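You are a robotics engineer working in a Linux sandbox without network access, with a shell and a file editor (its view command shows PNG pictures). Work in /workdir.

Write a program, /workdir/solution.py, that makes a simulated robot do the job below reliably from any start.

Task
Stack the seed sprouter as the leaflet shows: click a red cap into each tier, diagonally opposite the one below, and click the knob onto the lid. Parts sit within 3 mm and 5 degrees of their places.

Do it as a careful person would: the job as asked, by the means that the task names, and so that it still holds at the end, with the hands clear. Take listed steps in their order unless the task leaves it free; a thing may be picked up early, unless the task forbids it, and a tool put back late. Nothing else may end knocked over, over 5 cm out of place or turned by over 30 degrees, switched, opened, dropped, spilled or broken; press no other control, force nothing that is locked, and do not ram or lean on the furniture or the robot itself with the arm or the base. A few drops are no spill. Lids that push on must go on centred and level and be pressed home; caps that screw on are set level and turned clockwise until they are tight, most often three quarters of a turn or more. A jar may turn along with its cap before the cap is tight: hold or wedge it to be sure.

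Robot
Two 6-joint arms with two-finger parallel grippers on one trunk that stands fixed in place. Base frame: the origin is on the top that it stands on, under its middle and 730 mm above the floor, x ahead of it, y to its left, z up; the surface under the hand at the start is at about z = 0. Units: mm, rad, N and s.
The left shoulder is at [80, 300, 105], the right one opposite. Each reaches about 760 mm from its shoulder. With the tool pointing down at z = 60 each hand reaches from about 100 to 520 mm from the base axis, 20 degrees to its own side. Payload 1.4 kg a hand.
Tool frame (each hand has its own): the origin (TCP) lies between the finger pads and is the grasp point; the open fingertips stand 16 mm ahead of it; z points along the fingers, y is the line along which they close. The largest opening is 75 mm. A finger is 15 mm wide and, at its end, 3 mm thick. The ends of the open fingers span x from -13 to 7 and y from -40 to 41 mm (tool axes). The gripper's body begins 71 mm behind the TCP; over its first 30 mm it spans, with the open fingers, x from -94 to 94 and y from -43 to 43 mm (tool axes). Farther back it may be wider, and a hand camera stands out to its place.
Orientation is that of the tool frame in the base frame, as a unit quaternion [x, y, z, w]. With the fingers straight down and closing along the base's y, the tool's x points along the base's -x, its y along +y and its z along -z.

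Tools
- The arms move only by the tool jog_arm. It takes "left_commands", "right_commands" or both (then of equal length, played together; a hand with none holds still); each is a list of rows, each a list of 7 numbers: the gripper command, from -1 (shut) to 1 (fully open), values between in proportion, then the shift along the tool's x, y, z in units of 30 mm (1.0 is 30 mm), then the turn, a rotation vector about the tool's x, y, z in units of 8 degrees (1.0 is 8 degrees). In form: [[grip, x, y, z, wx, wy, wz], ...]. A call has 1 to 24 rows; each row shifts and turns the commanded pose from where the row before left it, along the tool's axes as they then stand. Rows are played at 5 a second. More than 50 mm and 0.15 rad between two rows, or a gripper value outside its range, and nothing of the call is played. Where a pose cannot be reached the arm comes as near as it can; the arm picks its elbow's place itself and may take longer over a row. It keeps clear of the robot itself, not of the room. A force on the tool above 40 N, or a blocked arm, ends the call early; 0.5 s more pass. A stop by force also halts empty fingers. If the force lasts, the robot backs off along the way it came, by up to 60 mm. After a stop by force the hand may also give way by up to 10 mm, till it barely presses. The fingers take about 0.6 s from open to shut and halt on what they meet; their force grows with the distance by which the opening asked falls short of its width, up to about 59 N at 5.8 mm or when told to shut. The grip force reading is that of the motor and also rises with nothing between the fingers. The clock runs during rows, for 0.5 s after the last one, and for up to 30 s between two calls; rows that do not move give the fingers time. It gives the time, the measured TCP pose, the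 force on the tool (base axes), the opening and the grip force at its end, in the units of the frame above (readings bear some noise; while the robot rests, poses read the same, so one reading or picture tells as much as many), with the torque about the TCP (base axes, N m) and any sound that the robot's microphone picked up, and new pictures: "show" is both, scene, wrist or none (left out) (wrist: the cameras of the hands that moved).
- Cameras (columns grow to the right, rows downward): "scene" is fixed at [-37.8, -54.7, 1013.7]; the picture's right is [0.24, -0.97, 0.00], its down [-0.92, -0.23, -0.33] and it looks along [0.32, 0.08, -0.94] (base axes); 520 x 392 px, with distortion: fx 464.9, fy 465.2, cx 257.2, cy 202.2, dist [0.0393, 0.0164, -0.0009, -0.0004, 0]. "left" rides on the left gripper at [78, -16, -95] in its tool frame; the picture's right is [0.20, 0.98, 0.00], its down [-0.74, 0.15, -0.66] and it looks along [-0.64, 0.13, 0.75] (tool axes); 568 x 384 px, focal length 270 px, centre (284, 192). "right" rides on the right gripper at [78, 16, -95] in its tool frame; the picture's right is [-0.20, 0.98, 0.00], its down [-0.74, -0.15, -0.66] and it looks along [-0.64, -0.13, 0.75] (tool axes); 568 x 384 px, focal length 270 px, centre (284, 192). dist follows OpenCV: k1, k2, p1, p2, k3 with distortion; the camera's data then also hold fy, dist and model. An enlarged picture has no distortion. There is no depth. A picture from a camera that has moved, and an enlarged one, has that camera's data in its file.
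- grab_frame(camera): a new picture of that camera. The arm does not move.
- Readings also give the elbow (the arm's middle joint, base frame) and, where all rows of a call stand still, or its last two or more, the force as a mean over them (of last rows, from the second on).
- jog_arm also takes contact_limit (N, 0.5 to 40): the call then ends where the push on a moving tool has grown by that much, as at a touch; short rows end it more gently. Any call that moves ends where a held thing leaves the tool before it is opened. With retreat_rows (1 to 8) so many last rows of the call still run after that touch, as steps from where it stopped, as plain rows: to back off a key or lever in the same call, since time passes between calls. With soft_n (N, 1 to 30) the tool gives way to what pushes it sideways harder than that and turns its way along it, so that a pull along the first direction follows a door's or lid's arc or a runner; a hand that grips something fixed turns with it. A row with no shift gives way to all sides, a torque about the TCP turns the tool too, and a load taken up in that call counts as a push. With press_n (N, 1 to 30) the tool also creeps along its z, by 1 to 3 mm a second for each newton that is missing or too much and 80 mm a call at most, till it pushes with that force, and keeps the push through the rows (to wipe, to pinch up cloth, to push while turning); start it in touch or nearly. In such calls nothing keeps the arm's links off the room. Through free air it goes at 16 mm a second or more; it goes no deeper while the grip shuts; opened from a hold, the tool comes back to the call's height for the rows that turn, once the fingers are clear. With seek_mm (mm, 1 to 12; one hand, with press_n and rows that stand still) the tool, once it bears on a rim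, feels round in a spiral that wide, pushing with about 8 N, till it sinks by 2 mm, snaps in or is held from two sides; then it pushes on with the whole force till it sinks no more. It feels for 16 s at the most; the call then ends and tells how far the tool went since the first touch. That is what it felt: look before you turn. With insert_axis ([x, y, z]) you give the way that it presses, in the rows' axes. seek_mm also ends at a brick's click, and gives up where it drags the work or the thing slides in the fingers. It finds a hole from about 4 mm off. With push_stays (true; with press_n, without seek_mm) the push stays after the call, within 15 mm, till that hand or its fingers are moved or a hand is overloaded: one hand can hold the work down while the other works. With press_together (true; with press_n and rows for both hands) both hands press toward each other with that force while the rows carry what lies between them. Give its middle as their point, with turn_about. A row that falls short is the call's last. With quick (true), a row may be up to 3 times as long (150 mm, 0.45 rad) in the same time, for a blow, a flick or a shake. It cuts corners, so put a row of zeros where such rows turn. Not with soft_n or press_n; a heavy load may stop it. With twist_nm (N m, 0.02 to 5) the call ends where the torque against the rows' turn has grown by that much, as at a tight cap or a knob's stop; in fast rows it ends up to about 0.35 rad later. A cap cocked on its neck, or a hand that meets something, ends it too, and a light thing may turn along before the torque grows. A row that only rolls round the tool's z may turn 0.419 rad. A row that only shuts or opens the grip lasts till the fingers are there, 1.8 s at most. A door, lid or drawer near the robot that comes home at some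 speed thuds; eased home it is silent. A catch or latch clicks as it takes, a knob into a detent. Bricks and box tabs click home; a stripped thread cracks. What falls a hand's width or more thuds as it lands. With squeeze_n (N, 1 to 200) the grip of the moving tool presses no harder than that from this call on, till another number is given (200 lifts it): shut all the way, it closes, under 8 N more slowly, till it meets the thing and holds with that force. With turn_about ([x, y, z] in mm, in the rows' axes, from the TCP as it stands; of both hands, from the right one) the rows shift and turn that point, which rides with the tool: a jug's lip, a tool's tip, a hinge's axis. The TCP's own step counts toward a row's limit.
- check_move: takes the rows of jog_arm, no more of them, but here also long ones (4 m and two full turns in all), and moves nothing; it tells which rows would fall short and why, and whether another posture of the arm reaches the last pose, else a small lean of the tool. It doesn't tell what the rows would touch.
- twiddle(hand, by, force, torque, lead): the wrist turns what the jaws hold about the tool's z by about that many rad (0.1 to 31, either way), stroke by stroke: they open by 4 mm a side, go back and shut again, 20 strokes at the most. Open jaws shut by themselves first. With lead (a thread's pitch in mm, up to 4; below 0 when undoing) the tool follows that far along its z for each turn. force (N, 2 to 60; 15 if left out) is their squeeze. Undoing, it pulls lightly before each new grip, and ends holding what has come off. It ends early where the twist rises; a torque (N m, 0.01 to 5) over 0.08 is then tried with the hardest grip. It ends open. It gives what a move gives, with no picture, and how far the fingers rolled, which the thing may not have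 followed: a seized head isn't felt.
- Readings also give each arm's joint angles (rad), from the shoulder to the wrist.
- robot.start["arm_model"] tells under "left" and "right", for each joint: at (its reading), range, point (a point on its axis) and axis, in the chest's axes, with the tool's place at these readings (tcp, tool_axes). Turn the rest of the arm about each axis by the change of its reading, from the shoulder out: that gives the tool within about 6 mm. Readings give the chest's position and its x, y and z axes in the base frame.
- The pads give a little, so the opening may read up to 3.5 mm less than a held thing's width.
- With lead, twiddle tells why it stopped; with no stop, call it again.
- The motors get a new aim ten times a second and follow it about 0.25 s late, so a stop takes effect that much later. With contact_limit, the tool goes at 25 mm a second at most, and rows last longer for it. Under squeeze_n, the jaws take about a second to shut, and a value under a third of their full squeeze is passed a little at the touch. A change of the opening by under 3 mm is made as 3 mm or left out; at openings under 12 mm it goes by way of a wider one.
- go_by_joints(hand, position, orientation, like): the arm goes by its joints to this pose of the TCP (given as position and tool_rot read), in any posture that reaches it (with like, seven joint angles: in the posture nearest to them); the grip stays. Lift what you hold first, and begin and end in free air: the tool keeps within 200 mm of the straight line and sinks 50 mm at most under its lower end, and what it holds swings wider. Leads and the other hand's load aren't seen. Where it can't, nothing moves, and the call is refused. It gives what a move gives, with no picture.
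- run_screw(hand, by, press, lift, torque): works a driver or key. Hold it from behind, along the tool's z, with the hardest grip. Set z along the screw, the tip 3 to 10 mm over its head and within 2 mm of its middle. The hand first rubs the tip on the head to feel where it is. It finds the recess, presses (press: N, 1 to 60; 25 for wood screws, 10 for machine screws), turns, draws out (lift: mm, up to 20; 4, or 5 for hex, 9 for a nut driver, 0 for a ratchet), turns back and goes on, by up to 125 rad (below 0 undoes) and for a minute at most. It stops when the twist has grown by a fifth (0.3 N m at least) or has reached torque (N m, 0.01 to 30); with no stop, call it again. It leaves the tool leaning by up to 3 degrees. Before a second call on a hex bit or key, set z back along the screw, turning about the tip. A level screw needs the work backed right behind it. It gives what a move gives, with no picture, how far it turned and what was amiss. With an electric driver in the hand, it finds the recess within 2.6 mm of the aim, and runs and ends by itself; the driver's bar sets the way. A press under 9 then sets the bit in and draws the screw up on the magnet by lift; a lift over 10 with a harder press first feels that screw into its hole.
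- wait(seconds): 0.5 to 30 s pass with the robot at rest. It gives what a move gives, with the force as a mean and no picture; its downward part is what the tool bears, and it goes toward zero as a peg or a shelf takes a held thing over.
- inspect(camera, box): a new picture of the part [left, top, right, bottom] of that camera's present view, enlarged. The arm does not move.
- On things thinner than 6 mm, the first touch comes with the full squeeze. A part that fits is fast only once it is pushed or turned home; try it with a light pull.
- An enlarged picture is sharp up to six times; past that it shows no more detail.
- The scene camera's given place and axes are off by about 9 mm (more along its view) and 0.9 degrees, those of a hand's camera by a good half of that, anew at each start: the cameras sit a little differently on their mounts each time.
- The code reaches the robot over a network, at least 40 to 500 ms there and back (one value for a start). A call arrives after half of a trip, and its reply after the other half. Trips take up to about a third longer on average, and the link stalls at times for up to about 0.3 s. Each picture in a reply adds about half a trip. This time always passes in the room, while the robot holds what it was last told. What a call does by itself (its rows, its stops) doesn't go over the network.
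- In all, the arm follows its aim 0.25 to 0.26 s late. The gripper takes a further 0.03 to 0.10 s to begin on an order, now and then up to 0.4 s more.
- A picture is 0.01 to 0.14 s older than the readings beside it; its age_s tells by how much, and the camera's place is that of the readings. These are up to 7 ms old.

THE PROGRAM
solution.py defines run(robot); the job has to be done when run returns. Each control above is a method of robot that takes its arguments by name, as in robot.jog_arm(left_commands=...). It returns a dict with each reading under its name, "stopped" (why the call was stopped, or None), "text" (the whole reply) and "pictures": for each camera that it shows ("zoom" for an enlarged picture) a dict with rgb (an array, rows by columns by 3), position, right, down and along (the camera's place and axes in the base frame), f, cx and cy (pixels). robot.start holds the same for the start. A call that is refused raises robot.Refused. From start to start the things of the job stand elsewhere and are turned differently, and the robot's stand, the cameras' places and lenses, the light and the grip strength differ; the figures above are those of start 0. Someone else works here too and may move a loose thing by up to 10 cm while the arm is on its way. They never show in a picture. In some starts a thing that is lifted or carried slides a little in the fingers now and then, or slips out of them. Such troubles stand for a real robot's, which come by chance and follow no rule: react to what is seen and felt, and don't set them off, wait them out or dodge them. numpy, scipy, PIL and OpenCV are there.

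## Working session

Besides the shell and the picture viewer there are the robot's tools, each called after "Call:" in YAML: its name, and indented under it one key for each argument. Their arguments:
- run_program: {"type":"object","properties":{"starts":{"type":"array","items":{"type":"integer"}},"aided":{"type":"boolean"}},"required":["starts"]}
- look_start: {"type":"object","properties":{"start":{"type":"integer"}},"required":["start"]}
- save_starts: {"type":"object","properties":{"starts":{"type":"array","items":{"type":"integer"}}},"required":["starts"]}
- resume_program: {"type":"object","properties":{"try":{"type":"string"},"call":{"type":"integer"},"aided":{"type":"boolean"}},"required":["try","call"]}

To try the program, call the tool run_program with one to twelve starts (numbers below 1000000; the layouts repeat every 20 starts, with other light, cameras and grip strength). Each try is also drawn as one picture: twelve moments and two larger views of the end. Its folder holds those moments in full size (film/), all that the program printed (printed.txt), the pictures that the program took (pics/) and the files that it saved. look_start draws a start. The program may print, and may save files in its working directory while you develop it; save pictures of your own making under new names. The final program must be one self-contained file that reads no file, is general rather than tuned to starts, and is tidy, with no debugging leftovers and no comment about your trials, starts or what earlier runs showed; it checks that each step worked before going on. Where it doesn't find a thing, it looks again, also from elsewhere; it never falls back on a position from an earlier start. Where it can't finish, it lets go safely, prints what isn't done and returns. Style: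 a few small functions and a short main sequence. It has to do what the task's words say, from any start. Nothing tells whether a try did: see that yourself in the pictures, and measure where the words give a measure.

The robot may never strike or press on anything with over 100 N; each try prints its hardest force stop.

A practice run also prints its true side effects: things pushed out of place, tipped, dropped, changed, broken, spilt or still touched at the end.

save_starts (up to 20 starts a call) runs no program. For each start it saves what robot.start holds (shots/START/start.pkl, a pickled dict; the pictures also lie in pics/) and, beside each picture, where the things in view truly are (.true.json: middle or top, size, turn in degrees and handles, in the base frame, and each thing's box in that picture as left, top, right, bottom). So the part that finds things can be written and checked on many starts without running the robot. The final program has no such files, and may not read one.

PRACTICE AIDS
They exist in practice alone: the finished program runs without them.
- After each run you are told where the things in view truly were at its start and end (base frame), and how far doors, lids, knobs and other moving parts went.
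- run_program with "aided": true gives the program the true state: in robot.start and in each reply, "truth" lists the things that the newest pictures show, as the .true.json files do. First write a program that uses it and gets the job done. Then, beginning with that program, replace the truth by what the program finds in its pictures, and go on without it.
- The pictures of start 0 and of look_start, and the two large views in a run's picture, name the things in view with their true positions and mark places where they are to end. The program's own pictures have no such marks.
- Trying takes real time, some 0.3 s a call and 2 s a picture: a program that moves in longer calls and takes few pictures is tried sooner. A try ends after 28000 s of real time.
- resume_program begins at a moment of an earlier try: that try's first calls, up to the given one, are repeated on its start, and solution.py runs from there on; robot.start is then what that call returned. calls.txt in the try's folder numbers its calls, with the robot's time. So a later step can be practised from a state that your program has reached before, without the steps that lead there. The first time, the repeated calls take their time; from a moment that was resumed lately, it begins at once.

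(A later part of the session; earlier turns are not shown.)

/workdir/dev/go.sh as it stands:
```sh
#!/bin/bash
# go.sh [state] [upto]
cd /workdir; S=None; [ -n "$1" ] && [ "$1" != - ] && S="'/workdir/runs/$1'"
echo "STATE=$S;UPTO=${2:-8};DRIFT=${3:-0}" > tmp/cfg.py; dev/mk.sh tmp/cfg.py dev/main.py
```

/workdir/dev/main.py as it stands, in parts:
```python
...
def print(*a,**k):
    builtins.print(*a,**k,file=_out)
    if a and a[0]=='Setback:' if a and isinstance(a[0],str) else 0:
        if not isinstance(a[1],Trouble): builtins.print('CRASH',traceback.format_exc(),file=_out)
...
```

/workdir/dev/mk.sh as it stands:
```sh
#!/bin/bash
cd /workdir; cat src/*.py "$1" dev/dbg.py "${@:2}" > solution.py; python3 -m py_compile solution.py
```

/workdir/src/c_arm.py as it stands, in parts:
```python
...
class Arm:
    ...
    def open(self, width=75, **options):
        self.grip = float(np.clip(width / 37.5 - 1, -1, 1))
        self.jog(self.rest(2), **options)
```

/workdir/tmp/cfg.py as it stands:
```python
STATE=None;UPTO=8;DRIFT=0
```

Call:
run_program:
  starts: [115,100,101,102,103,104,105,106,108,109]

```text
start 115: the program ran to its end; ended at 1156 s after 694 calls; force stops 0; side effects: none; picture: runs/039_start115/film.png
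truly, at the start (base frame, mm): sprouter base middle [341.0, -43.0, 25.0], turned 134.0 degrees; sprouting tier middle [251.0, 228.0, 32.0], turned 11.0 degrees; sprouting tier middle [494.0, 304.0, 31.0], turned -12.0 degrees; sprouting tier middle [272.0, -257.0, 32.0], turned -90.0 degrees; sprouter lid middle [518.0, -305.0, 19.0], turned -14.0 degrees; siphon cap middle [204.0, 332.0, 19.0], turned -23.0 degrees; siphon cap middle [365.0, 418.0, 9.0], turned -32.0 degrees; siphon cap middle [160.0, -411.0, 9.0], turned 92.0 degrees; sprouter knob middle [320.0, -418.0, 24.0], turned -86.0 degrees; sprouter tray board middle [339.0, 283.0, 5.0], turned -88.0 degrees; sprouter lid board middle [348.0, -306.0, 5.0], turned -90.0 degrees; leaflet middle [610.0, 0.0, 133.0], turned -90.0 degrees
truly, at the end (base frame, mm): sprouter base middle [334.0, -45.0, 25.0], turned 135.0 degrees; sprouting tier middle [333.0, -45.0, 65.0], turned 45.0 degrees; sprouting tier middle [334.0, -45.0, 139.0], turned 46.0 degrees; sprouting tier middle [334.0, -45.0, 102.0], turned -134.0 degrees; sprouter lid middle [333.0, -45.0, 166.0], turned 45.0 degrees; siphon cap middle [333.0, -5.0, 132.0], turned -96.0 degrees; siphon cap middle [333.0, -6.0, 58.0], turned 124.0 degrees; sprouter knob middle [333.0, -45.0, 179.0], turned -43.0 degrees; sprouter tray board middle [342.0, 282.0, 5.0], turned -88.0 degrees; sprouter lid board middle [348.0, -306.0, 5.0], turned -90.0 degrees
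The sprouter is stacked.

start 100: the program ran to its end; ended at 4009 s after 1803 calls; force stops 1, the hardest at 42 N; side effects: none; picture: runs/039_start100/film.png
truly, at the start (base frame, mm): sprouter base middle [265.0, -140.0, 25.0], turned 95.0 degrees; sprouting tier middle [252.0, 168.0, 32.0], turned -93.0 degrees; sprouting tier middle [419.0, 230.0, 32.0], turned -108.0 degrees; sprouting tier middle [269.0, -365.0, 32.0], turned -89.0 degrees; sprouter lid middle [417.0, -275.0, 19.0], turned 93.0 degrees; siphon cap middle [193.0, 283.0, 19.0], turned -31.0 degrees; siphon cap middle [308.0, 329.0, 19.0], turned 138.0 degrees; siphon cap middle [153.0, -434.0, 9.0], turned 52.0 degrees; sprouter knob middle [437.0, -391.0, 24.0], turned -68.0 degrees; sprouter tray board middle [331.0, 212.0, 5.0], turned -93.0 degrees; sprouter lid board middle [347.0, -412.0, 5.0], turned -89.0 degrees; leaflet middle [610.0, -100.0, 133.0], turned -90.0 degrees
truly, at the end (base frame, mm): sprouter base middle [265.0, -164.0, 25.0], turned 93.0 degrees; sprouting tier middle [264.0, -166.0, 102.0], turned -178.0 degrees; sprouting tier middle [295.0, -24.0, 22.0], turned 21.0 degrees; sprouting tier middle [265.0, -165.0, 65.0], turned 2.0 degrees; sprouter lid middle [419.0, -261.0, 18.0], turned 91.0 degrees; siphon cap middle [238.0, -195.0, 95.0], turned 78.0 degrees; siphon cap middle [291.0, -136.0, 58.0], turned -161.0 degrees; siphon cap middle [400.0, -107.0, 11.0], turned 46.0 degrees; sprouter knob middle [438.0, -391.0, 24.0], turned -68.0 degrees; sprouter lid board middle [347.0, -412.0, 5.0], turned -89.0 degrees; sprouter tray board middle [331.0, 212.0, 5.0], turned -93.0 degrees
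Setback: the cap does not click
Setback: the right arm stopped: stopped (right hand): the force on the tool passed its limit at 42 N (the readings are from after the stop); the commanded pose is now the measured one
Setback: the right arm stopped on its way: stopped in row 1 (right hand): the held thing left the tool; the commanded pose is now the measured one
Setback: the tier is not where it was
Setback: a tier is not to be found
Setback: a tier is not to be found
Setback: a tier is not to be found
Setback: a tier is not to be found
Setback: a tier is not to be found
Setback: a tier is not to be found
Setback: a tier is not to be found
Setback: a tier is not to be found
Setback: a tier is not to be found
Setback: a tier is not to be found
Setback: a tier is not to be found
Setback: a tier is not to be found
Setback: a tier is not to be found
Setback: a tier is not to be found
Setback: a tier is not to be found
Setback: a tier is not to be found
Setback: a tier is not to be found
Setback: a tier is not to be found
Setback: a tier is not to be found
Setback: a tier is not to be found
Not done, still to be stacked: cap, lid, knob

start 101: the program ran to its end; ended at 1305 s after 697 calls; force stops 0; side effects: none; picture: runs/039_start101/film.png
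truly, at the start (base frame, mm): sprouter base middle [304.0, -58.0, 25.0], turned 171.0 degrees; sprouting tier middle [246.0, 120.0, 32.0], turned 144.0 degrees; sprouting tier middle [493.0, 212.0, 32.0], turned -57.0 degrees; sprouting tier middle [267.0, -352.0, 32.0], turned -94.0 degrees; sprouter lid middle [421.0, -362.0, 22.0], turned -94.0 degrees; siphon cap middle [218.0, 313.0, 19.0], turned -12.0 degrees; siphon cap middle [418.0, 351.0, 9.0], turned 141.0 degrees; siphon cap middle [254.0, -515.0, 19.0], turned 121.0 degrees; sprouter knob middle [438.0, -469.0, 24.0], turned 128.0 degrees; sprouter tray board middle [345.0, 200.0, 5.0], turned -90.0 degrees; sprouter lid board middle [341.0, -405.0, 5.0], turned -94.0 degrees; leaflet middle [610.0, -100.0, 133.0], turned -90.0 degrees
truly, at the end (base frame, mm): sprouter base middle [301.0, -59.0, 25.0], turned 170.0 degrees; sprouting tier middle [300.0, -60.0, 102.0], turned -9.0 degrees; sprouting tier middle [300.0, -61.0, 139.0], turned 171.0 degrees; sprouting tier middle [300.0, -59.0, 65.0], turned 171.0 degrees; sprouter lid middle [299.0, -60.0, 166.0], turned -99.0 degrees; siphon cap middle [332.0, -37.0, 95.0], turned 19.0 degrees; sprouter knob middle [299.0, -60.0, 179.0], turned -110.0 degrees; sprouter lid board middle [341.0, -405.0, 5.0], turned -94.0 degrees; sprouter tray board middle [345.0, 200.0, 5.0], turned -90.0 degrees
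The sprouter is stacked.

start 102: the program ran to its end; ended at 1240 s after 769 calls; force stops 0; side effects: none; picture: runs/039_start102/film.png
truly, at the start (base frame, mm): sprouter base middle [245.0, -25.0, 25.0], turned 151.0 degrees; sprouting tier middle [268.0, 252.0, 32.0], turned -90.0 degrees; sprouting tier middle [422.0, 252.0, 32.0], turned -90.0 degrees; sprouting tier middle [270.0, -266.0, 32.0], turned -90.0 degrees; sprouter lid middle [485.0, -312.0, 22.0], turned -103.0 degrees; siphon cap middle [428.0, 379.0, 19.0], turned -54.0 degrees; siphon cap middle [179.0, -381.0, 9.0], turned 111.0 degrees; sprouter knob middle [327.0, -433.0, 24.0], turned 63.0 degrees; sprouter tray board middle [345.0, 300.0, 5.0], turned -90.0 degrees; sprouter lid board middle [347.0, -314.0, 5.0], turned -90.0 degrees; leaflet middle [610.0, 0.0, 133.0], turned -90.0 degrees; herb pot board middle [250.0, -399.0, -230.0], turned -90.0 degrees; carousel fan board middle [562.0, -399.0, -230.0], turned -90.0 degrees; planter deck board middle [250.0, -133.0, -215.0], turned -90.0 degrees
truly, at the end (base frame, mm): sprouter base middle [244.0, -25.0, 25.0], turned 151.0 degrees; sprouting tier middle [244.0, -26.0, 102.0], turned -118.0 degrees; sprouting tier middle [244.0, -25.0, 139.0], turned 62.0 degrees; sprouting tier middle [244.0, -26.0, 65.0], turned 61.0 degrees; sprouter lid middle [243.0, -25.0, 166.0], turned -118.0 degrees; siphon cap middle [233.0, 12.0, 58.0], turned -175.0 degrees; sprouter knob middle [243.0, -25.0, 179.0], turned -170.0 degrees; sprouter lid board middle [347.0, -314.0, 5.0], turned -90.0 degrees; sprouter tray board middle [345.0, 300.0, 5.0], turned -90.0 degrees
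truly, parts that move: larder carton left wall turns from 90 (shut) to 0 (open) degrees: 2 at the start, 2 to 2 on the way, 2 at the end; larder carton back wall turns from 90 (shut) to 0 (open) degrees: 178 at the start, 178 to 178 on the way, 178 at the end; larder carton back bottom flap turns from 90 (shut) to 0 (open) degrees: 0 at the start, 0 to 0 on the way, 0 at the end; larder carton front bottom flap turns from 90 (shut) to 0 (open) degrees: 0 at the start, 0 to 0 on the way, 0 at the end; larder carton left bottom flap turns from 90 (shut) to 0 (open) degrees: 0 at the start, 0 to 0 on the way, 0 at the end; larder carton right bottom flap turns from 90 (shut) to 0 (open) degrees: -0 at the start, -0 to -0 on the way, -0 at the end
The sprouter is stacked.

start 103: the program ran to its end; ended at 1503 s after 791 calls; force stops 0; side effects: none; picture: runs/039_start103/film.png
truly, at the start (base frame, mm): sprouter base middle [324.0, -239.0, 25.0], turned -55.0 degrees; sprouting tier middle [259.0, 36.0, 32.0], turned -80.0 degrees; sprouting tier middle [467.0, 149.0, 32.0], turned -12.0 degrees; sprouting tier middle [256.0, -460.0, 32.0], turned 74.0 degrees; sprouter lid middle [442.0, -550.0, 22.0], turned 19.0 degrees; siphon cap middle [160.0, 196.0, 9.0], turned 30.0 degrees; siphon cap middle [362.0, -34.0, 9.0], turned 178.0 degrees; siphon cap middle [178.0, -562.0, 9.0], turned -32.0 degrees; sprouter knob middle [320.0, -570.0, 24.0], turned -90.0 degrees; sprouter tray board middle [345.0, 100.0, 5.0], turned -90.0 degrees; sprouter lid board middle [345.0, -500.0, 5.0], turned -90.0 degrees
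truly, at the end (base frame, mm): sprouter base middle [321.0, -239.0, 25.0], turned -55.0 degrees; sprouting tier middle [320.0, -238.0, 65.0], turned 35.0 degrees; sprouting tier middle [319.0, -239.0, 139.0], turned 36.0 degrees; sprouting tier middle [319.0, -238.0, 102.0], turned -145.0 degrees; sprouter lid middle [319.0, -238.0, 166.0], turned 35.0 degrees; sprouter knob middle [319.0, -238.0, 179.0], turned -117.0 degrees; sprouter lid board middle [345.0, -500.0, 5.0], turned -90.0 degrees
Setback: the right arm stopped on its way: stopped in row 11 (right hand): the held thing left the tool; the commanded pose is now the measured one
The sprouter is stacked.

start 104: the program ran to its end; ended at 1469 s after 913 calls; force stops 0; side effects: none; picture: runs/039_start104/film.png
truly, at the start (base frame, mm): sprouter base middle [281.0, -151.0, 25.0], turned -52.0 degrees; sprouting tier middle [215.0, 96.0, 32.0], turned -90.0 degrees; sprouting tier middle [397.0, 181.0, 32.0], turned -22.0 degrees; sprouting tier middle [101.0, -539.0, 28.0], turned 95.0 degrees; sprouter lid middle [303.0, -456.0, 22.0], turned 96.0 degrees; siphon cap middle [144.0, 200.0, 19.0], turned -136.0 degrees; siphon cap middle [281.0, 184.0, 19.0], turned -70.0 degrees; siphon cap middle [214.0, -531.0, 19.0], turned 158.0 degrees; sprouter knob middle [258.0, -570.0, 14.0], turned -167.0 degrees; leaflet middle [560.0, -150.0, 133.0], turned -90.0 degrees; sprouter tray board middle [292.0, 145.0, 5.0], turned -90.0 degrees; sprouter lid board middle [283.0, -432.0, 5.0], turned -82.0 degrees
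truly, at the end (base frame, mm): sprouter base middle [276.0, -215.0, 25.0], turned -53.0 degrees; sprouting tier middle [276.0, -215.0, 65.0], turned 37.0 degrees; sprouting tier middle [276.0, -215.0, 139.0], turned 38.0 degrees; sprouting tier middle [276.0, -215.0, 102.0], turned -142.0 degrees; sprouter lid middle [276.0, -216.0, 166.0], turned 37.0 degrees; sprouter knob middle [276.0, -216.0, 179.0], turned 180.0 degrees; sprouter lid board middle [283.0, -432.0, 5.0], turned -82.0 degrees
The sprouter is stacked.

start 105: the program ran to its end; ended at 1206 s after 787 calls; force stops 0; side effects: none; picture: runs/039_start105/film.png
truly, at the start (base frame, mm): sprouter base middle [276.0, -36.0, 25.0], turned 15.0 degrees; sprouting tier middle [268.0, 252.0, 32.0], turned -90.0 degrees; sprouting tier middle [446.0, 291.0, 32.0], turned 176.0 degrees; sprouting tier middle [268.0, -252.0, 32.0], turned -90.0 degrees; sprouter lid middle [472.0, -330.0, 22.0], turned 32.0 degrees; siphon cap middle [162.0, 389.0, 9.0], turned 72.0 degrees; siphon cap middle [379.0, 402.0, 19.0], turned -71.0 degrees; siphon cap middle [155.0, -349.0, 9.0], turned 78.0 degrees; sprouter knob middle [341.0, -392.0, 24.0], turned -124.0 degrees; sprouter tray board middle [345.0, 300.0, 5.0], turned -90.0 degrees; sprouter lid board middle [345.0, -300.0, 5.0], turned -90.0 degrees; leaflet middle [612.0, -14.0, 133.0], turned -90.0 degrees
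truly, at the end (base frame, mm): sprouter base middle [273.0, -37.0, 25.0], turned 14.0 degrees; sprouting tier middle [273.0, -36.0, 139.0], turned 104.0 degrees; sprouting tier middle [273.0, -36.0, 65.0], turned 104.0 degrees; sprouting tier middle [273.0, -36.0, 102.0], turned -76.0 degrees; sprouter lid middle [273.0, -35.0, 166.0], turned 14.0 degrees; siphon cap middle [239.0, -16.0, 58.0], turned 120.0 degrees; sprouter knob middle [273.0, -35.0, 179.0], turned -29.0 degrees; sprouter lid board middle [345.0, -300.0, 5.0], turned -90.0 degrees; sprouter tray board middle [345.0, 300.0, 5.0], turned -90.0 degrees
Setback: the right hand does not get to its place
The sprouter is stacked.

start 106: the program ran to its end; ended at 1379 s after 757 calls; force stops 0; side effects: none; picture: runs/039_start106/film.png
truly, at the start (base frame, mm): sprouter base middle [346.0, -162.0, 25.0], turned 108.0 degrees; sprouting tier middle [268.0, 152.0, 32.0], turned -90.0 degrees; sprouting tier middle [444.0, 210.0, 32.0], turned 88.0 degrees; sprouting tier middle [261.0, -402.0, 32.0], turned -93.0 degrees; sprouter lid middle [407.0, -325.0, 22.0], turned 94.0 degrees; siphon cap middle [174.0, 234.0, 9.0], turned -48.0 degrees; siphon cap middle [353.0, 235.0, 19.0], turned -177.0 degrees; siphon cap middle [280.0, -514.0, 19.0], turned 161.0 degrees; sprouter knob middle [410.0, -514.0, 24.0], turned 167.0 degrees; sprouter tray board middle [345.0, 200.0, 5.0], turned -90.0 degrees; sprouter lid board middle [345.0, -400.0, 5.0], turned -90.0 degrees; leaflet middle [610.0, -100.0, 133.0], turned -90.0 degrees
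truly, at the end (base frame, mm): sprouter base middle [343.0, -165.0, 25.0], turned 108.0 degrees; sprouting tier middle [343.0, -165.0, 102.0], turned -162.0 degrees; sprouting tier middle [343.0, -165.0, 139.0], turned 18.0 degrees; sprouting tier middle [343.0, -165.0, 65.0], turned 18.0 degrees; sprouter lid middle [343.0, -165.0, 166.0], turned 108.0 degrees; siphon cap middle [325.0, -201.0, 95.0], turned -107.0 degrees; sprouter knob middle [343.0, -165.0, 179.0], turned -58.0 degrees; sprouter lid board middle [345.0, -400.0, 5.0], turned -90.0 degrees; sprouter tray board middle [345.0, 200.0, 5.0], turned -90.0 degrees
The sprouter is stacked.

start 108: the program ran to its end; ended at 1633 s after 994 calls; force stops 0; side effects: none; picture: runs/039_start108/film.png
truly, at the start (base frame, mm): sprouter base middle [301.0, -32.0, 25.0], turned -40.0 degrees; sprouting tier middle [249.0, 261.0, 32.0], turned -76.0 degrees; sprouting tier middle [451.0, 362.0, 32.0], turned 161.0 degrees; sprouting tier middle [268.0, -252.0, 32.0], turned -90.0 degrees; sprouter lid middle [428.0, -268.0, 22.0], turned 83.0 degrees; siphon cap middle [305.0, 411.0, 19.0], turned 173.0 degrees; siphon cap middle [179.0, -376.0, 9.0], turned 150.0 degrees; sprouter knob middle [345.0, -405.0, 24.0], turned 31.0 degrees; sprouter lid board middle [345.0, -300.0, 5.0], turned -90.0 degrees; sprouter tray board middle [325.0, 309.0, 5.0], turned -78.0 degrees; leaflet middle [610.0, 0.0, 133.0], turned -90.0 degrees; carousel finial middle [462.0, -469.0, -209.0], turned -90.0 degrees; carousel fan board middle [562.0, -399.0, -230.0], turned -90.0 degrees; carousel fan wheel middle [624.0, -424.0, -212.0], turned -90.0 degrees
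truly, at the end (base frame, mm): sprouter base middle [276.0, 30.0, 25.0], turned -40.0 degrees; sprouting tier middle [276.0, 31.0, 102.0], turned -130.0 degrees; sprouting tier middle [276.0, 31.0, 139.0], turned 50.0 degrees; sprouting tier middle [276.0, 30.0, 65.0], turned 50.0 degrees; sprouter lid middle [276.0, 32.0, 166.0], turned 140.0 degrees; siphon cap middle [279.0, -9.0, 95.0], turned 122.0 degrees; siphon cap middle [272.0, 69.0, 58.0], turned 33.0 degrees; sprouter knob middle [276.0, 32.0, 179.0], turned 18.0 degrees; sprouter tray board middle [325.0, 309.0, 5.0], turned -78.0 degrees; sprouter lid board middle [347.0, -299.0, 5.0], turned -90.0 degrees
truly, parts that move: larder carton left bottom flap turns from 90 (shut) to 0 (open) degrees: 0 at the start, 0 to 0 on the way, 0 at the end; larder carton front bottom flap turns from 90 (shut) to 0 (open) degrees: 0 at the start, 0 to 0 on the way, 0 at the end; larder carton back bottom flap turns from 90 (shut) to 0 (open) degrees: 0 at the start, 0 to 0 on the way, 0 at the end; larder carton right bottom flap turns from 90 (shut) to 0 (open) degrees: -0 at the start, -0 to -0 on the way, -0 at the end
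Setback: the right hand does not get to its place
Setback: the right hand does not get to its place
Setback: the right hand does not get to its place
Setback: the cap has moved
Setback: the cap has moved
Setback: the cap has moved
The sprouter is stacked.

start 109: the program ran to its end; ended at 1219 s after 733 calls; force stops 0; side effects: none; picture: runs/039_start109/film.png
truly, at the start (base frame, mm): sprouter base middle [288.0, -172.0, 25.0], turned -9.0 degrees; sprouting tier middle [255.0, 79.0, 32.0], turned 20.0 degrees; sprouting tier middle [418.0, 225.0, 32.0], turned 175.0 degrees; sprouting tier middle [276.0, -459.0, 32.0], turned -81.0 degrees; sprouter lid middle [422.0, -402.0, 22.0], turned -90.0 degrees; siphon cap middle [308.0, 262.0, 19.0], turned 171.0 degrees; sprouter knob middle [414.0, -535.0, 24.0], turned -57.0 degrees; sprouter tray board middle [342.0, 159.0, 5.0], turned -91.0 degrees; sprouter lid board middle [345.0, -450.0, 5.0], turned -90.0 degrees; leaflet middle [610.0, -150.0, 133.0], turned -90.0 degrees; press bar board middle [562.0, 249.0, -226.0], turned -90.0 degrees
truly, at the end (base frame, mm): sprouter base middle [285.0, -173.0, 25.0], turned -8.0 degrees; sprouting tier middle [284.0, -173.0, 102.0], turned -98.0 degrees; sprouting tier middle [284.0, -173.0, 139.0], turned 82.0 degrees; sprouting tier middle [284.0, -173.0, 65.0], turned 82.0 degrees; sprouter lid middle [284.0, -172.0, 166.0], turned -8.0 degrees; sprouter knob middle [284.0, -172.0, 179.0], turned 62.0 degrees; sprouter lid board middle [345.0, -450.0, 5.0], turned -90.0 degrees
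truly, parts that move: larder carton left top flap turns from 90 (shut) to 0 (open) degrees: 0 at the start, 0 to 0 on the way, 0 at the end; larder carton left wall turns from 90 (shut) to 0 (open) degrees: 2 at the start, 2 to 2 on the way, 2 at the end; larder carton left bottom flap turns from 90 (shut) to 0 (open) degrees: 0 at the start, 0 to 0 on the way, 0 at the end
The sprouter is stacked.
```

```bash
cd /workdir; ls runs/039_start100 runs/039_start100/film; ls runs/039_start100/pics | wc -l; grep -n -i -E "stopped|snap|thud|left the" runs/039_start100/calls.txt | cut -c1-220 | head -30; head -5 runs/039_start100/calls.txt | cut -c1-250; cmp solution.py runs/039_start100/solution.py && echo same
```

```text
runs/039_start100:
calls.txt
film
film.png
pics
printed.txt
solution.py

runs/039_start100/film:
00_0s.png
01_79s.png
02_206s.png
03_327s.png
04_640s.png
05_982s.png
06_1345s.png
07_1844s.png
08_2526s.png
09_2954s.png
10_3449s.png
11_4009s.png
1112
1 4.6 s jog_arm
2 10.4 s jog_arm
3 13.4 s jog_arm
4 13.9 s inspect
5 16.8 s jog_arm
same
```

View /workdir/runs/039_start100/film.png

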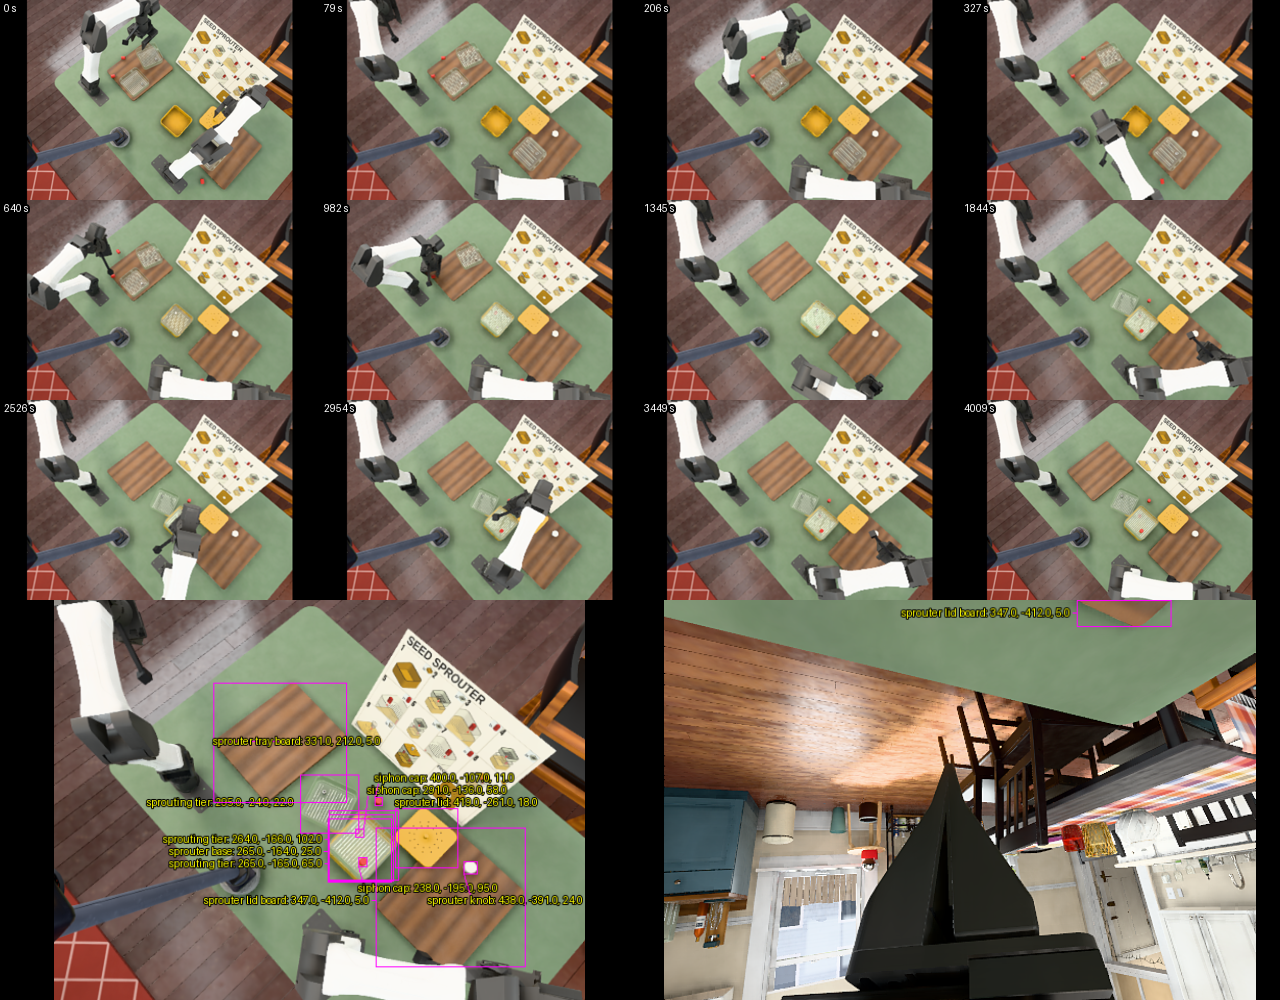

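```bash
cd /workdir; awk '$2>1380 && $2<1640' runs/039_start100/calls.txt | awk '{printf "%s:%s:%s ", $1,$2,substr($4,1,2)}'; echo; ls runs/039_start100/pics | grep png | sed -n 100,135p | tr '\n' ' '; cat dev/dbg.py
```

```text
684:1382.3:jo 685:1382.8:in 686:1384.2:go 687:1385.4:go 688:1386.6:go 689:1387.9:go 690:1389.0:go 691:1390.2:go 692:1391.4:go 693:1392.6:go 694:1393.8:go 695:1396.2:jo 696:1397.4:go 697:1398.7:go 698:1399.9:go 699:1405.9:jo 700:1411.5:jo 701:1412.0:in 702:1412.8:in 703:1414.3:go 704:1415.5:go 705:1416.7:go 706:1417.8:go 707:1419.1:go 708:1420.2:go 709:1421.4:go 710:1422.5:go 711:1423.8:go 712:1425.1:go 713:1426.3:go 714:1427.5:go 715:1428.7:go 716:1429.9:go 717:1431.1:go 718:1432.4:go 719:1433.6:go 720:1434.8:go 721:1436.0:go 722:1437.2:go 723:1438.5:go 724:1439.7:go 725:1440.9:go 726:1442.1:go 727:1443.3:go 728:1444.5:go 729:1450.6:jo 730:1451.7:jo 731:1452.9:go 732:1454.3:go 733:1455.4:go 734:1457.8:jo 735:1458.3:in 736:1462.4:jo 737:1462.8:in 738:1464.9:jo 739:1470.9:jo 740:1473.6:jo 741:1474.1:in 742:1475.5:go 743:1476.6:go 744:1477.8:go 745:1479.0:go 746:1481.2:jo 747:1482.4:go 748:1483.5:go 749:1484.7:go 750:1490.3:jo 751:1490.8:in 752:1491.4:in 753:1492.9:go 754:1494.1:go 755:1500.1:jo 756:1501.7:jo 757:1502.8:go 758:1504.0:go 759:1505.2:go 760:1506.4:go 761:1507.6:go 762:1508.8:go 763:1510.0:go 764:1511.2:go 765:1512.4:go 766:1513.5:go 767:1514.7:go 768:1515.9:go 769:1517.1:go 770:1518.3:go 771:1519.5:go 772:1521.1:jo 773:1522.3:go 774:1523.5:go 775:1524.7:go 776:1527.3:jo 777:1527.8:in 778:1532.6:jo 779:1533.1:in 780:1538.2:jo 781:1538.7:in 782:1543.4:jo 783:1543.8:in 784:1550.0:jo 785:1555.2:jo 786:1555.7:in 787:1559.2:jo 788:1559.7:in 789:1563.3:jo 790:1563.8:in 791:1567.6:jo 792:1568.1:in 793:1572.2:jo 794:1572.7:in 795:1575.8:jo 796:1576.3:in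 797:1582.6:jo 798:1586.2:jo 799:1586.7:in 800:1590.2:jo 801:1590.7:in 802:1594.5:jo 803:1595.0:in 804:1598.2:jo 805:1598.7:in 806:1604.1:jo 807:1608.7:jo 808:1609.1:in 809:1611.9:jo 810:1612.4:in 811:1615.7:jo 812:1616.1:in 813:1619.0:jo 814:1619.4:in 815:1622.4:jo 816:1622.9:in 817:1626.4:jo 818:1626.9:in 819:1633.2:jo 820:1636.8:jo 821:1637.3:in 
1144_zoom.png 1146_zoom.png 1148_zoom.png 114_zoom.png 1150_zoom.png 1156_zoom.png 1158_zoom.png 1161_zoom.png 1163_zoom.png 1165_zoom.png 1167_zoom.png 1169_zoom.png 1171_zoom.png 1174_zoom.png 1176_zoom.png 1178_zoom.png 1180_zoom.png 1183_zoom.png 1185_zoom.png 1187_zoom.png 1189_zoom.png 118_zoom.png 1191_zoom.png 1193_zoom.png 1196_zoom.png 1198_zoom.png 1200_zoom.png 1202_zoom.png 1208_zoom.png 120_zoom.png 1210_zoom.png 1213_zoom.png 1215_zoom.png 1217_zoom.png 1219_zoom.png 1221_zoom.png 
import pickle,time
LOG=[];TAG=['']
_photograph=photograph
def photograph(arm,points=None,margin=12):
    return _photograph(arm,points,margin)
class Spy:
    def __init__(s,robot): s.robot=robot;s.start=robot.start;s.Refused=robot.Refused;s.calls=0;s.arms={};s.truth=robot.start.get('truth');s.last=robot.start
    def __getattr__(s,n):
        def f(**k):
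            s.calls+=1
            try: r=getattr(s.robot,n)(**k)
            except s.Refused as e: print('  [call',s.calls,n,'REFUSED',e,']');raise
            if r.get('truth'): s.truth=r['truth']
            if 'time' in r: s.last=r
            if n=='inspect' and k['camera'] in s.arms:
                a=s.arms[k['camera']]
                LOG.append(dict(tag=sys._getframe(3).f_code.co_name+TAG[0],arm=a.name,read=a.read.copy(),width=a.width,pic=r['pictures']['zoom'],truth=r.get('truth'),call=s.calls,
                    offset=a.offset.copy(),mount=a.mount.copy(),balance=a.balance,tips=a.tips,parts=[(p.kind,p.pose.copy()) for p in a.world.parts],held=a.held and (a.held.kind,a.hold.copy())))
            extra=[l for l in r.get('text','').split('\n') if l and not l.startswith(('time','left','right','chest'))]
            if extra and n not in('inspect','grab_frame') and extra!=['heard: snap']: print('  [call',s.calls,n,'says:',' | '.join(extra)[:120],']')
            return r
        return f
import sys
def save(): pickle.dump(LOG,open('log.pkl','wb'))
NAMES={'sprouter base':'base','sprouting tier':'tier','sprouter lid':'lid','siphon cap':'cap','sprouter knob':'knob'}
def truth_of(robot,part):
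    c=[t for t in (robot.truth or []) if NAMES.get(t['name'])==part.kind]
    return min(c,key=lambda t:norm(part.middle-t['centre'])) if c else None
def dump_state(name,robot,world,arms):
    pickle.dump(dict(calls=robot.calls,parts=[dict(p.__dict__) for p in world.parts],stack=[world.parts.index(p) for p in world.stack],world={k:v for k,v in world.__dict__.items() if k not in('parts','arms','stack')},
      arms=[{k:(world.parts.index(v) if k=='held' and v else v) for k,v in a.__dict__.items() if k not in('robot','world','reply')} for a in arms]),open(name,'wb'))
    print('state',name,'at call',robot.calls)
def load_state(name,robot,world,arms):
    S=pickle.load(open(name,'rb'));world.__dict__.update(S['world']);robot.calls=S['calls']
    for d in S['parts']:
        p=Part(d['kind'],d['pose']);p.__dict__.update(d);world.parts.append(p)
    world.stack=[world.parts[i] for i in S.get('stack',[])]
    for a,d in zip(arms,S['arms']):
        a.snaps=0;a.__dict__.update(d)
        if a.held is not None: a.held=world.parts[a.held]
def begin(robot,state=None):
    np.set_printoptions(precision=1,suppress=True,linewidth=200)
    robot=Spy(robot);world=World();arms=[Arm(robot,n,world) if not state else Arm.__new__(Arm) for n in SIDES]
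    if state:
        load_state(state,robot,world,arms)
        for a in arms: a.robot,a.world=robot,world;a.note(robot.start) if a.name+'_position' in robot.start else None
    robot.arms={a.name:a for a in arms};world.arms=arms
    return robot,world,arms
def tr(robot,kind,near):
    c=[t for t in (robot.truth or []) if NAMES.get(t['name'])==kind]
    if not c: return None
    t=min(c,key=lambda t:norm(np.array(near)-t['centre']));return t['centre'],t['yaw'],t['tilt'],t['foot_top_z']
def u6(T): return untwist(T)*np.repeat([1,57.3],3)
_measure=measure
def measure(arm,part,guesses,reach):
    global fit
    f=fit;keep=[]
    def fit(view,*a,**k):
        r=f(view,*a,**k);keep.append((r[1],r[0],view));return r
    try: P=_measure(arm,part,guesses,reach)
    finally: fit=f
    b=max(keep,key=lambda k:k[0]);guess=guesses[0];who=sys._getframe(1).f_code.co_name.replace('<genexpr>','look')
    LOG[-1]['fit']=(part.kind,b[1] if P is None else inv(b[2].camera)@P);LOG[-1]['tag']=who+' '+part.kind;LOG[-1]['guesses']=inv(b[2].camera)@np.array(guesses)
    print(f'  [{arm.robot.calls} #{len(LOG)-1}]',who,part.kind,'share',*['%.2f'%k[0] for k in keep[:6]],None if P is None else np.r_[P[:3,3]-guess[:3,3],u6(inv(guess)@P)[3:]],'w %.1f'%arm.width)
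    return P
def say(m,last,part):
    print('PLAN',part.kind,m.arm.name,'%.2f'%m.score,'last' if last else 'lean %.0f'%np.degrees(lean(m.target)),'rough' if m.rough else '','w',m.width,'from',part.middle,'to',m.target[:3,3],'tilts %.0f %.0f'%tuple(-np.degrees(np.arcsin([(m.start@m.grip)[2,0],(m.target@m.grip)[2,0]]))))

def _wrap(name,show):
    f=globals()[name]
    def g(*a,**k):
        r=f(*a,**k);show(r,*a,**k);return r
    globals()[name]=g
_wrap('plan',lambda r,arms,part,goals: say(*r,part) if r[0].arm else print('PLAN none',part.kind,part.middle))
_wrap('lower',lambda r,arm,tool,*a: print(f'  [{arm.robot.calls}] lower {arm.held.kind} rest %.1f'%r,(arm.tool[:3,3]-tool[:3,3])[:2],tr(arm.robot,arm.held.kind,(arm.tool@arm.hold)[:3,3])))
_wrap('examine',lambda r,world,part: print(f'  [{world.arms[0].robot.calls} #{len(LOG)-1}] examine',part.kind,r,part.middle,'lean %.0f yaw %.0f'%tuple(np.degrees([lean(part.pose),heading(part.pose)])),tr(world.arms[0].robot,part.kind,part.middle)))
_wrap('rub',lambda r,arm,d: print(f'  [{arm.robot.calls}] rub',r,(arm.tool-arm.robot.pushed[1])[:3,3],tr(arm.robot,arm.held.kind,(arm.tool@arm.hold)[:3,3]),tr(arm.robot,arm.world.top.kind,arm.world.top.middle)))
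_bearing=Arm.bearing
def bearing(s,tool,force):
    a=_bearing(s,tool,force);s.robot.pushed=(force,tool,slack(a));return a
Arm.bearing=bearing
_send=Arm.send
def send(s,aim):
    n=s.snaps;_send(s,aim)
    if s.snaps>n and 'pushed' in s.robot.__dict__:
        force,tool,sl=s.robot.pushed;print('    snap at',force,'F',np.array(s.reply[s.name+'_ft_force']),'moved',(s.tool-tool)[:3,3],'slack %.2f'%sl)
Arm.send=send
def stack_truth(arm,label,tool):
    t=arm.robot.robot.grab_frame(camera='scene').get('truth') or [];arm.robot.calls+=1
    m=arm.world.top.middle;r=m[:2]-[60,300*arm.side]
    print('   DRIFT',label,arm.name,'r %.2f %.2f'%tuple(r/norm(r)),'tool %.1f %.1f %.1f'%tuple((arm.tool@HOLD[0]-tool@HOLD[0])[:3,3]),' '.join('%d:%d,%d/%d'%(x['foot_top_z'][0],*x['centre'][:2],x['tilt']) for x in sorted(t,key=lambda x:x['centre'][2]) if NAMES.get(x['name']) in('base','tier','lid') and norm(x['centre'][:2]-m[:2])<50))
HOLD=[None];PRE=[None]
if DRIFT:
    _click=click
    def click(arm,snaps):
        HOLD[0],PRE[0]=arm.hold,arm.tool;stack_truth(arm,'pre',PRE[0]);_click(arm,snaps);stack_truth(arm,'back',PRE[0])
    _straighten=straighten
    def straighten(arm):
        st=arm.step;n=[0];PRE[0]=arm.tool
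        def step(t,*a,**k):
            r=st(t,*a,**k);n[0]+=1
            print('      want',(t-PRE[0])[:3,3],'err',r,'F',np.array(arm.reply[arm.name+'_ft_force']))
            if n[0]%2==0: stack_truth(arm,'swing',PRE[0])
            return r
        arm.step=step
        try: _straighten(arm)
        finally: del arm.step
    _release=release
    def release(arm):
        _release(arm)
        if PRE[0] is not None: stack_truth(arm,'free',PRE[0]);PRE[0]=None
```

```bash
cd /workdir; python - <<'E'
import cv2,numpy as np,os
ids=[685,701,702,735,737,741,751,752,777]
ims=[]
for i in ids:
    f='runs/039_start100/pics/%03d_zoom.png'%i
    im=cv2.imread(f)
    if im is None: print('none',i);continue
    im=cv2.resize(im,(500,338));cv2.putText(im,str(i),(5,25),0,.9,(0,255,255),2);ims.append(im)
while len(ims)%3: ims.append(np.zeros_like(ims[0]))
cv2.imwrite('tmp/a.png',np.vstack([np.hstack(ims[i:i+3]) for i in range(0,len(ims),3)]))
E
cat runs/039_start100/pics/701_zoom.json | head -40; sed -n 753,757p runs/039_start100/calls.txt
```

```text
none 685
none 701
none 702
none 735
none 737
none 741
none 751
none 752
none 777
753 1492.9 s go_by_joints
754 1494.1 s go_by_joints
755 1500.1 s jog_arm
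756 1501.7 s jog_arm
757 1502.8 s go_by_joints[ WARN:0@0.013] global loadsave.cpp:275 findDecoder imread_('runs/039_start100/pics/685_zoom.png'): can't open/read file: check file path/integrity
[ WARN:0@0.013] global loadsave.cpp:275 findDecoder imread_('runs/039_start100/pics/701_zoom.png'): can't open/read file: check file path/integrity
[ WARN:0@0.013] global loadsave.cpp:275 findDecoder imread_('runs/039_start100/pics/702_zoom.png'): can't open/read file: check file path/integrity
[ WARN:0@0.013] global loadsave.cpp:275 findDecoder imread_('runs/039_start100/pics/735_zoom.png'): can't open/read file: check file path/integrity
[ WARN:0@0.013] global loadsave.cpp:275 findDecoder imread_('runs/039_start100/pics/737_zoom.png'): can't open/read file: check file path/integrity
[ WARN:0@0.013] global loadsave.cpp:275 findDecoder imread_('runs/039_start100/pics/741_zoom.png'): can't open/read file: check file path/integrity
[ WARN:0@0.013] global loadsave.cpp:275 findDecoder imread_('runs/039_start100/pics/751_zoom.png'): can't open/read file: check file path/integrity
[ WARN:0@0.013] global loadsave.cpp:275 findDecoder imread_('runs/039_start100/pics/752_zoom.png'): can't open/read file: check file path/integrity
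[ WARN:0@0.013] global loadsave.cpp:275 findDecoder imread_('runs/039_start100/pics/777_zoom.png'): can't open/read file: check file path/integrity
Traceback (most recent call last):
  File "<stdin>", line 10, in <module>
ValueError: need at least one array to concatenate
cat: runs/039_start100/pics/701_zoom.json: No such file or directory
```

View /workdir/tmp/a.png

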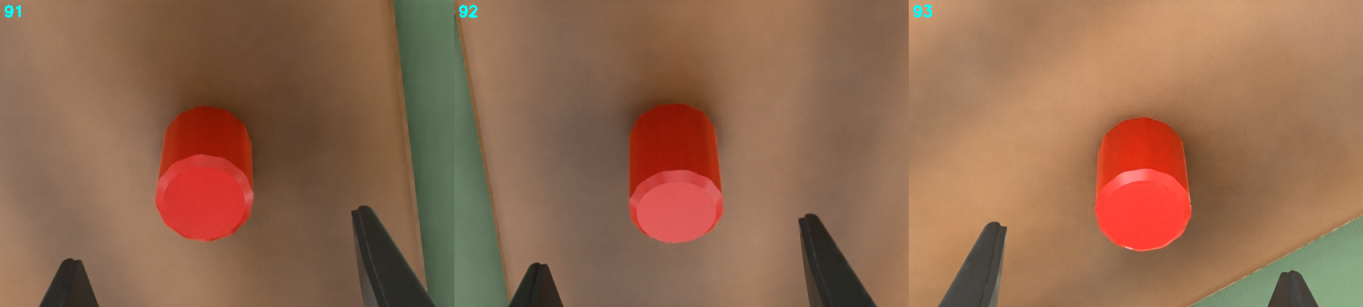

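```bash
cd /workdir; cat > dev/pics.py <<'E'
import cv2,numpy as np,os,sys,glob
d='runs/'+sys.argv[1];lo,hi=map(int,sys.argv[2:4]);cols=int(sys.argv[4]) if len(sys.argv)>4 else 3
calls=[int(l.split()[0]) for l in open(d+'/calls.txt') if 'inspect' in l]
files=sorted(glob.glob(d+'/pics/*_zoom.png'),key=lambda f:int(os.path.basename(f).split('_')[0]))
print(len(calls),len(files));ims=[]
for c,f in zip(calls,files):
    if lo<=c<=hi:
        print(c,os.path.basename(f),end='; ')
        im=cv2.resize(cv2.imread(f),(1500//cols,1014//cols));cv2.putText(im,str(c),(5,25),0,.9,(0,255,255),2);ims.append(im)
while len(ims)%cols: ims.append(np.zeros_like(ims[0]))
cv2.imwrite('tmp/a.png',np.vstack([np.hstack(ims[i:i+cols]) for i in range(0,len(ims),cols)]))
E
python dev/pics.py 039_start100 685 777
```

```text
553 553
685 743_zoom.png; 701 759_zoom.png; 702 760_zoom.png; 735 794_zoom.png; 737 796_zoom.png; 741 800_zoom.png; 751 810_zoom.png; 752 811_zoom.png; 777 837_zoom.png; 
```

View /workdir/tmp/a.png

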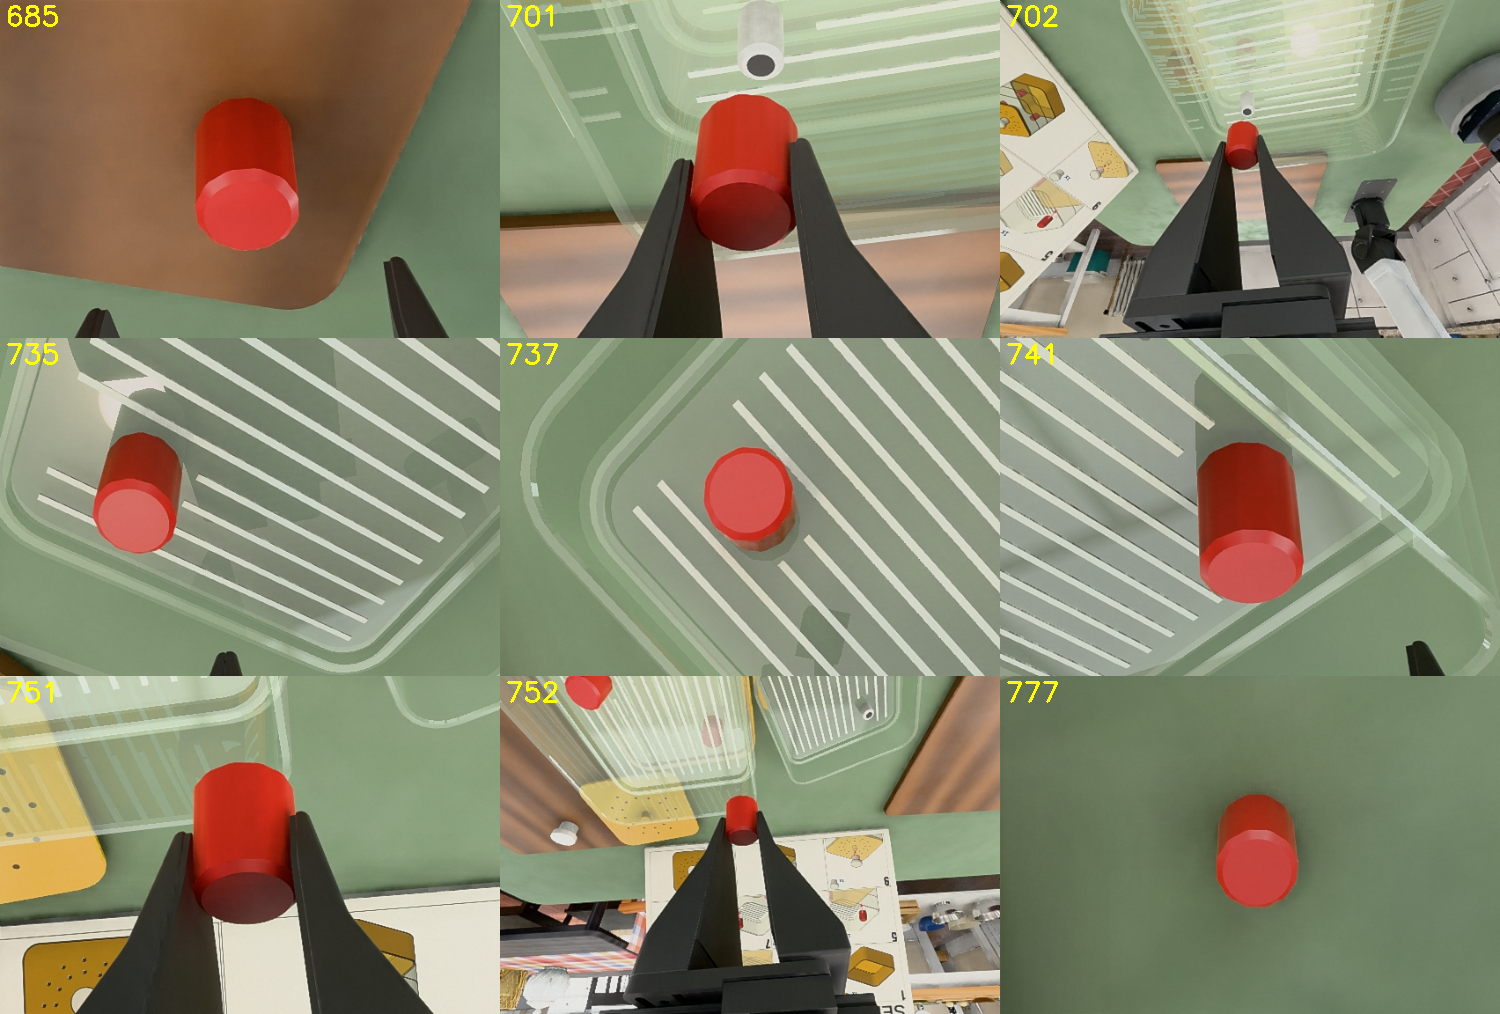

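```bash
cd /workdir; cp solution.py tmp/final_039.py; dev/go.sh - 8 0; ls -la solution.py
```

```text
-rw-r--r-- 1 agent agent 88324 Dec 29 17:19 solution.py
```

Call:
run_program:
  starts: [100,108]
  aided: true

```text
start 100: the program ran to its end; ended at 1598 s after 846 calls; force stops 0; side effects: none; picture: runs/040_start100/film.png
truly, at the start (base frame, mm): sprouter base middle [265.0, -140.0, 25.0], turned 95.0 degrees; sprouting tier middle [252.0, 168.0, 32.0], turned -93.0 degrees; sprouting tier middle [419.0, 230.0, 32.0], turned -108.0 degrees; sprouting tier middle [269.0, -365.0, 32.0], turned -89.0 degrees; sprouter lid middle [417.0, -275.0, 19.0], turned 93.0 degrees; siphon cap middle [193.0, 283.0, 19.0], turned -31.0 degrees; siphon cap middle [308.0, 329.0, 19.0], turned 138.0 degrees; siphon cap middle [153.0, -434.0, 9.0], turned 52.0 degrees; sprouter knob middle [437.0, -391.0, 24.0], turned -68.0 degrees; sprouter tray board middle [331.0, 212.0, 5.0], turned -93.0 degrees; sprouter lid board middle [347.0, -412.0, 5.0], turned -89.0 degrees; leaflet middle [610.0, -100.0, 133.0], turned -90.0 degrees
truly, at the end (base frame, mm): sprouter base middle [264.0, -140.0, 25.0], turned 94.0 degrees; sprouting tier middle [264.0, -140.0, 102.0], turned -176.0 degrees; sprouting tier middle [263.0, -140.0, 139.0], turned 4.0 degrees; sprouting tier middle [264.0, -140.0, 65.0], turned 4.0 degrees; sprouter lid middle [263.0, -140.0, 166.0], turned 94.0 degrees; sprouter knob middle [263.0, -140.0, 179.0], turned -26.0 degrees; sprouter lid board middle [347.0, -412.0, 5.0], turned -89.0 degrees; sprouter tray board middle [331.0, 212.0, 5.0], turned -93.0 degrees
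DONE

start 108: the program ran to its end; ended at 1431 s after 912 calls; force stops 0; side effects: none; picture: runs/040_start108/film.png
truly, at the start (base frame, mm): sprouter base middle [301.0, -32.0, 25.0], turned -40.0 degrees; sprouting tier middle [249.0, 261.0, 32.0], turned -76.0 degrees; sprouting tier middle [451.0, 362.0, 32.0], turned 161.0 degrees; sprouting tier middle [268.0, -252.0, 32.0], turned -90.0 degrees; sprouter lid middle [428.0, -268.0, 22.0], turned 83.0 degrees; siphon cap middle [305.0, 411.0, 19.0], turned 173.0 degrees; siphon cap middle [179.0, -376.0, 9.0], turned 150.0 degrees; sprouter knob middle [345.0, -405.0, 24.0], turned 31.0 degrees; sprouter lid board middle [345.0, -300.0, 5.0], turned -90.0 degrees; sprouter tray board middle [325.0, 309.0, 5.0], turned -78.0 degrees; leaflet middle [610.0, 0.0, 133.0], turned -90.0 degrees; carousel finial middle [462.0, -469.0, -209.0], turned -90.0 degrees; carousel fan board middle [562.0, -399.0, -230.0], turned -90.0 degrees; carousel fan wheel middle [624.0, -424.0, -212.0], turned -90.0 degrees
truly, at the end (base frame, mm): sprouter base middle [296.0, -33.0, 25.0], turned -39.0 degrees; sprouting tier middle [296.0, -34.0, 102.0], turned -129.0 degrees; sprouting tier middle [296.0, -34.0, 139.0], turned 51.0 degrees; sprouting tier middle [296.0, -34.0, 65.0], turned 51.0 degrees; sprouter lid middle [297.0, -33.0, 166.0], turned 140.0 degrees; siphon cap middle [300.0, -73.0, 95.0], turned 63.0 degrees; siphon cap middle [292.0, 6.0, 58.0], turned 22.0 degrees; siphon cap middle [292.0, 6.0, 132.0], turned -124.0 degrees; sprouter knob middle [297.0, -33.0, 179.0], turned -2.0 degrees; sprouter tray board middle [325.0, 309.0, 5.0], turned -78.0 degrees; sprouter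 lid board middle [345.0, -300.0, 5.0], turned -90.0 degrees
truly, parts that move: larder carton left bottom flap turns from 90 (shut) to 0 (open) degrees: 0 at the start, 0 to 0 on the way, 0 at the end; larder carton front bottom flap turns from 90 (shut) to 0 (open) degrees: 0 at the start, 0 to 0 on the way, 0 at the end; larder carton back bottom flap turns from 90 (shut) to 0 (open) degrees: 0 at the start, 0 to 0 on the way, 0 at the end; larder carton right bottom flap turns from 90 (shut) to 0 (open) degrees: -0 at the start, -0 to -0 on the way, -0 at the end
DONE
```

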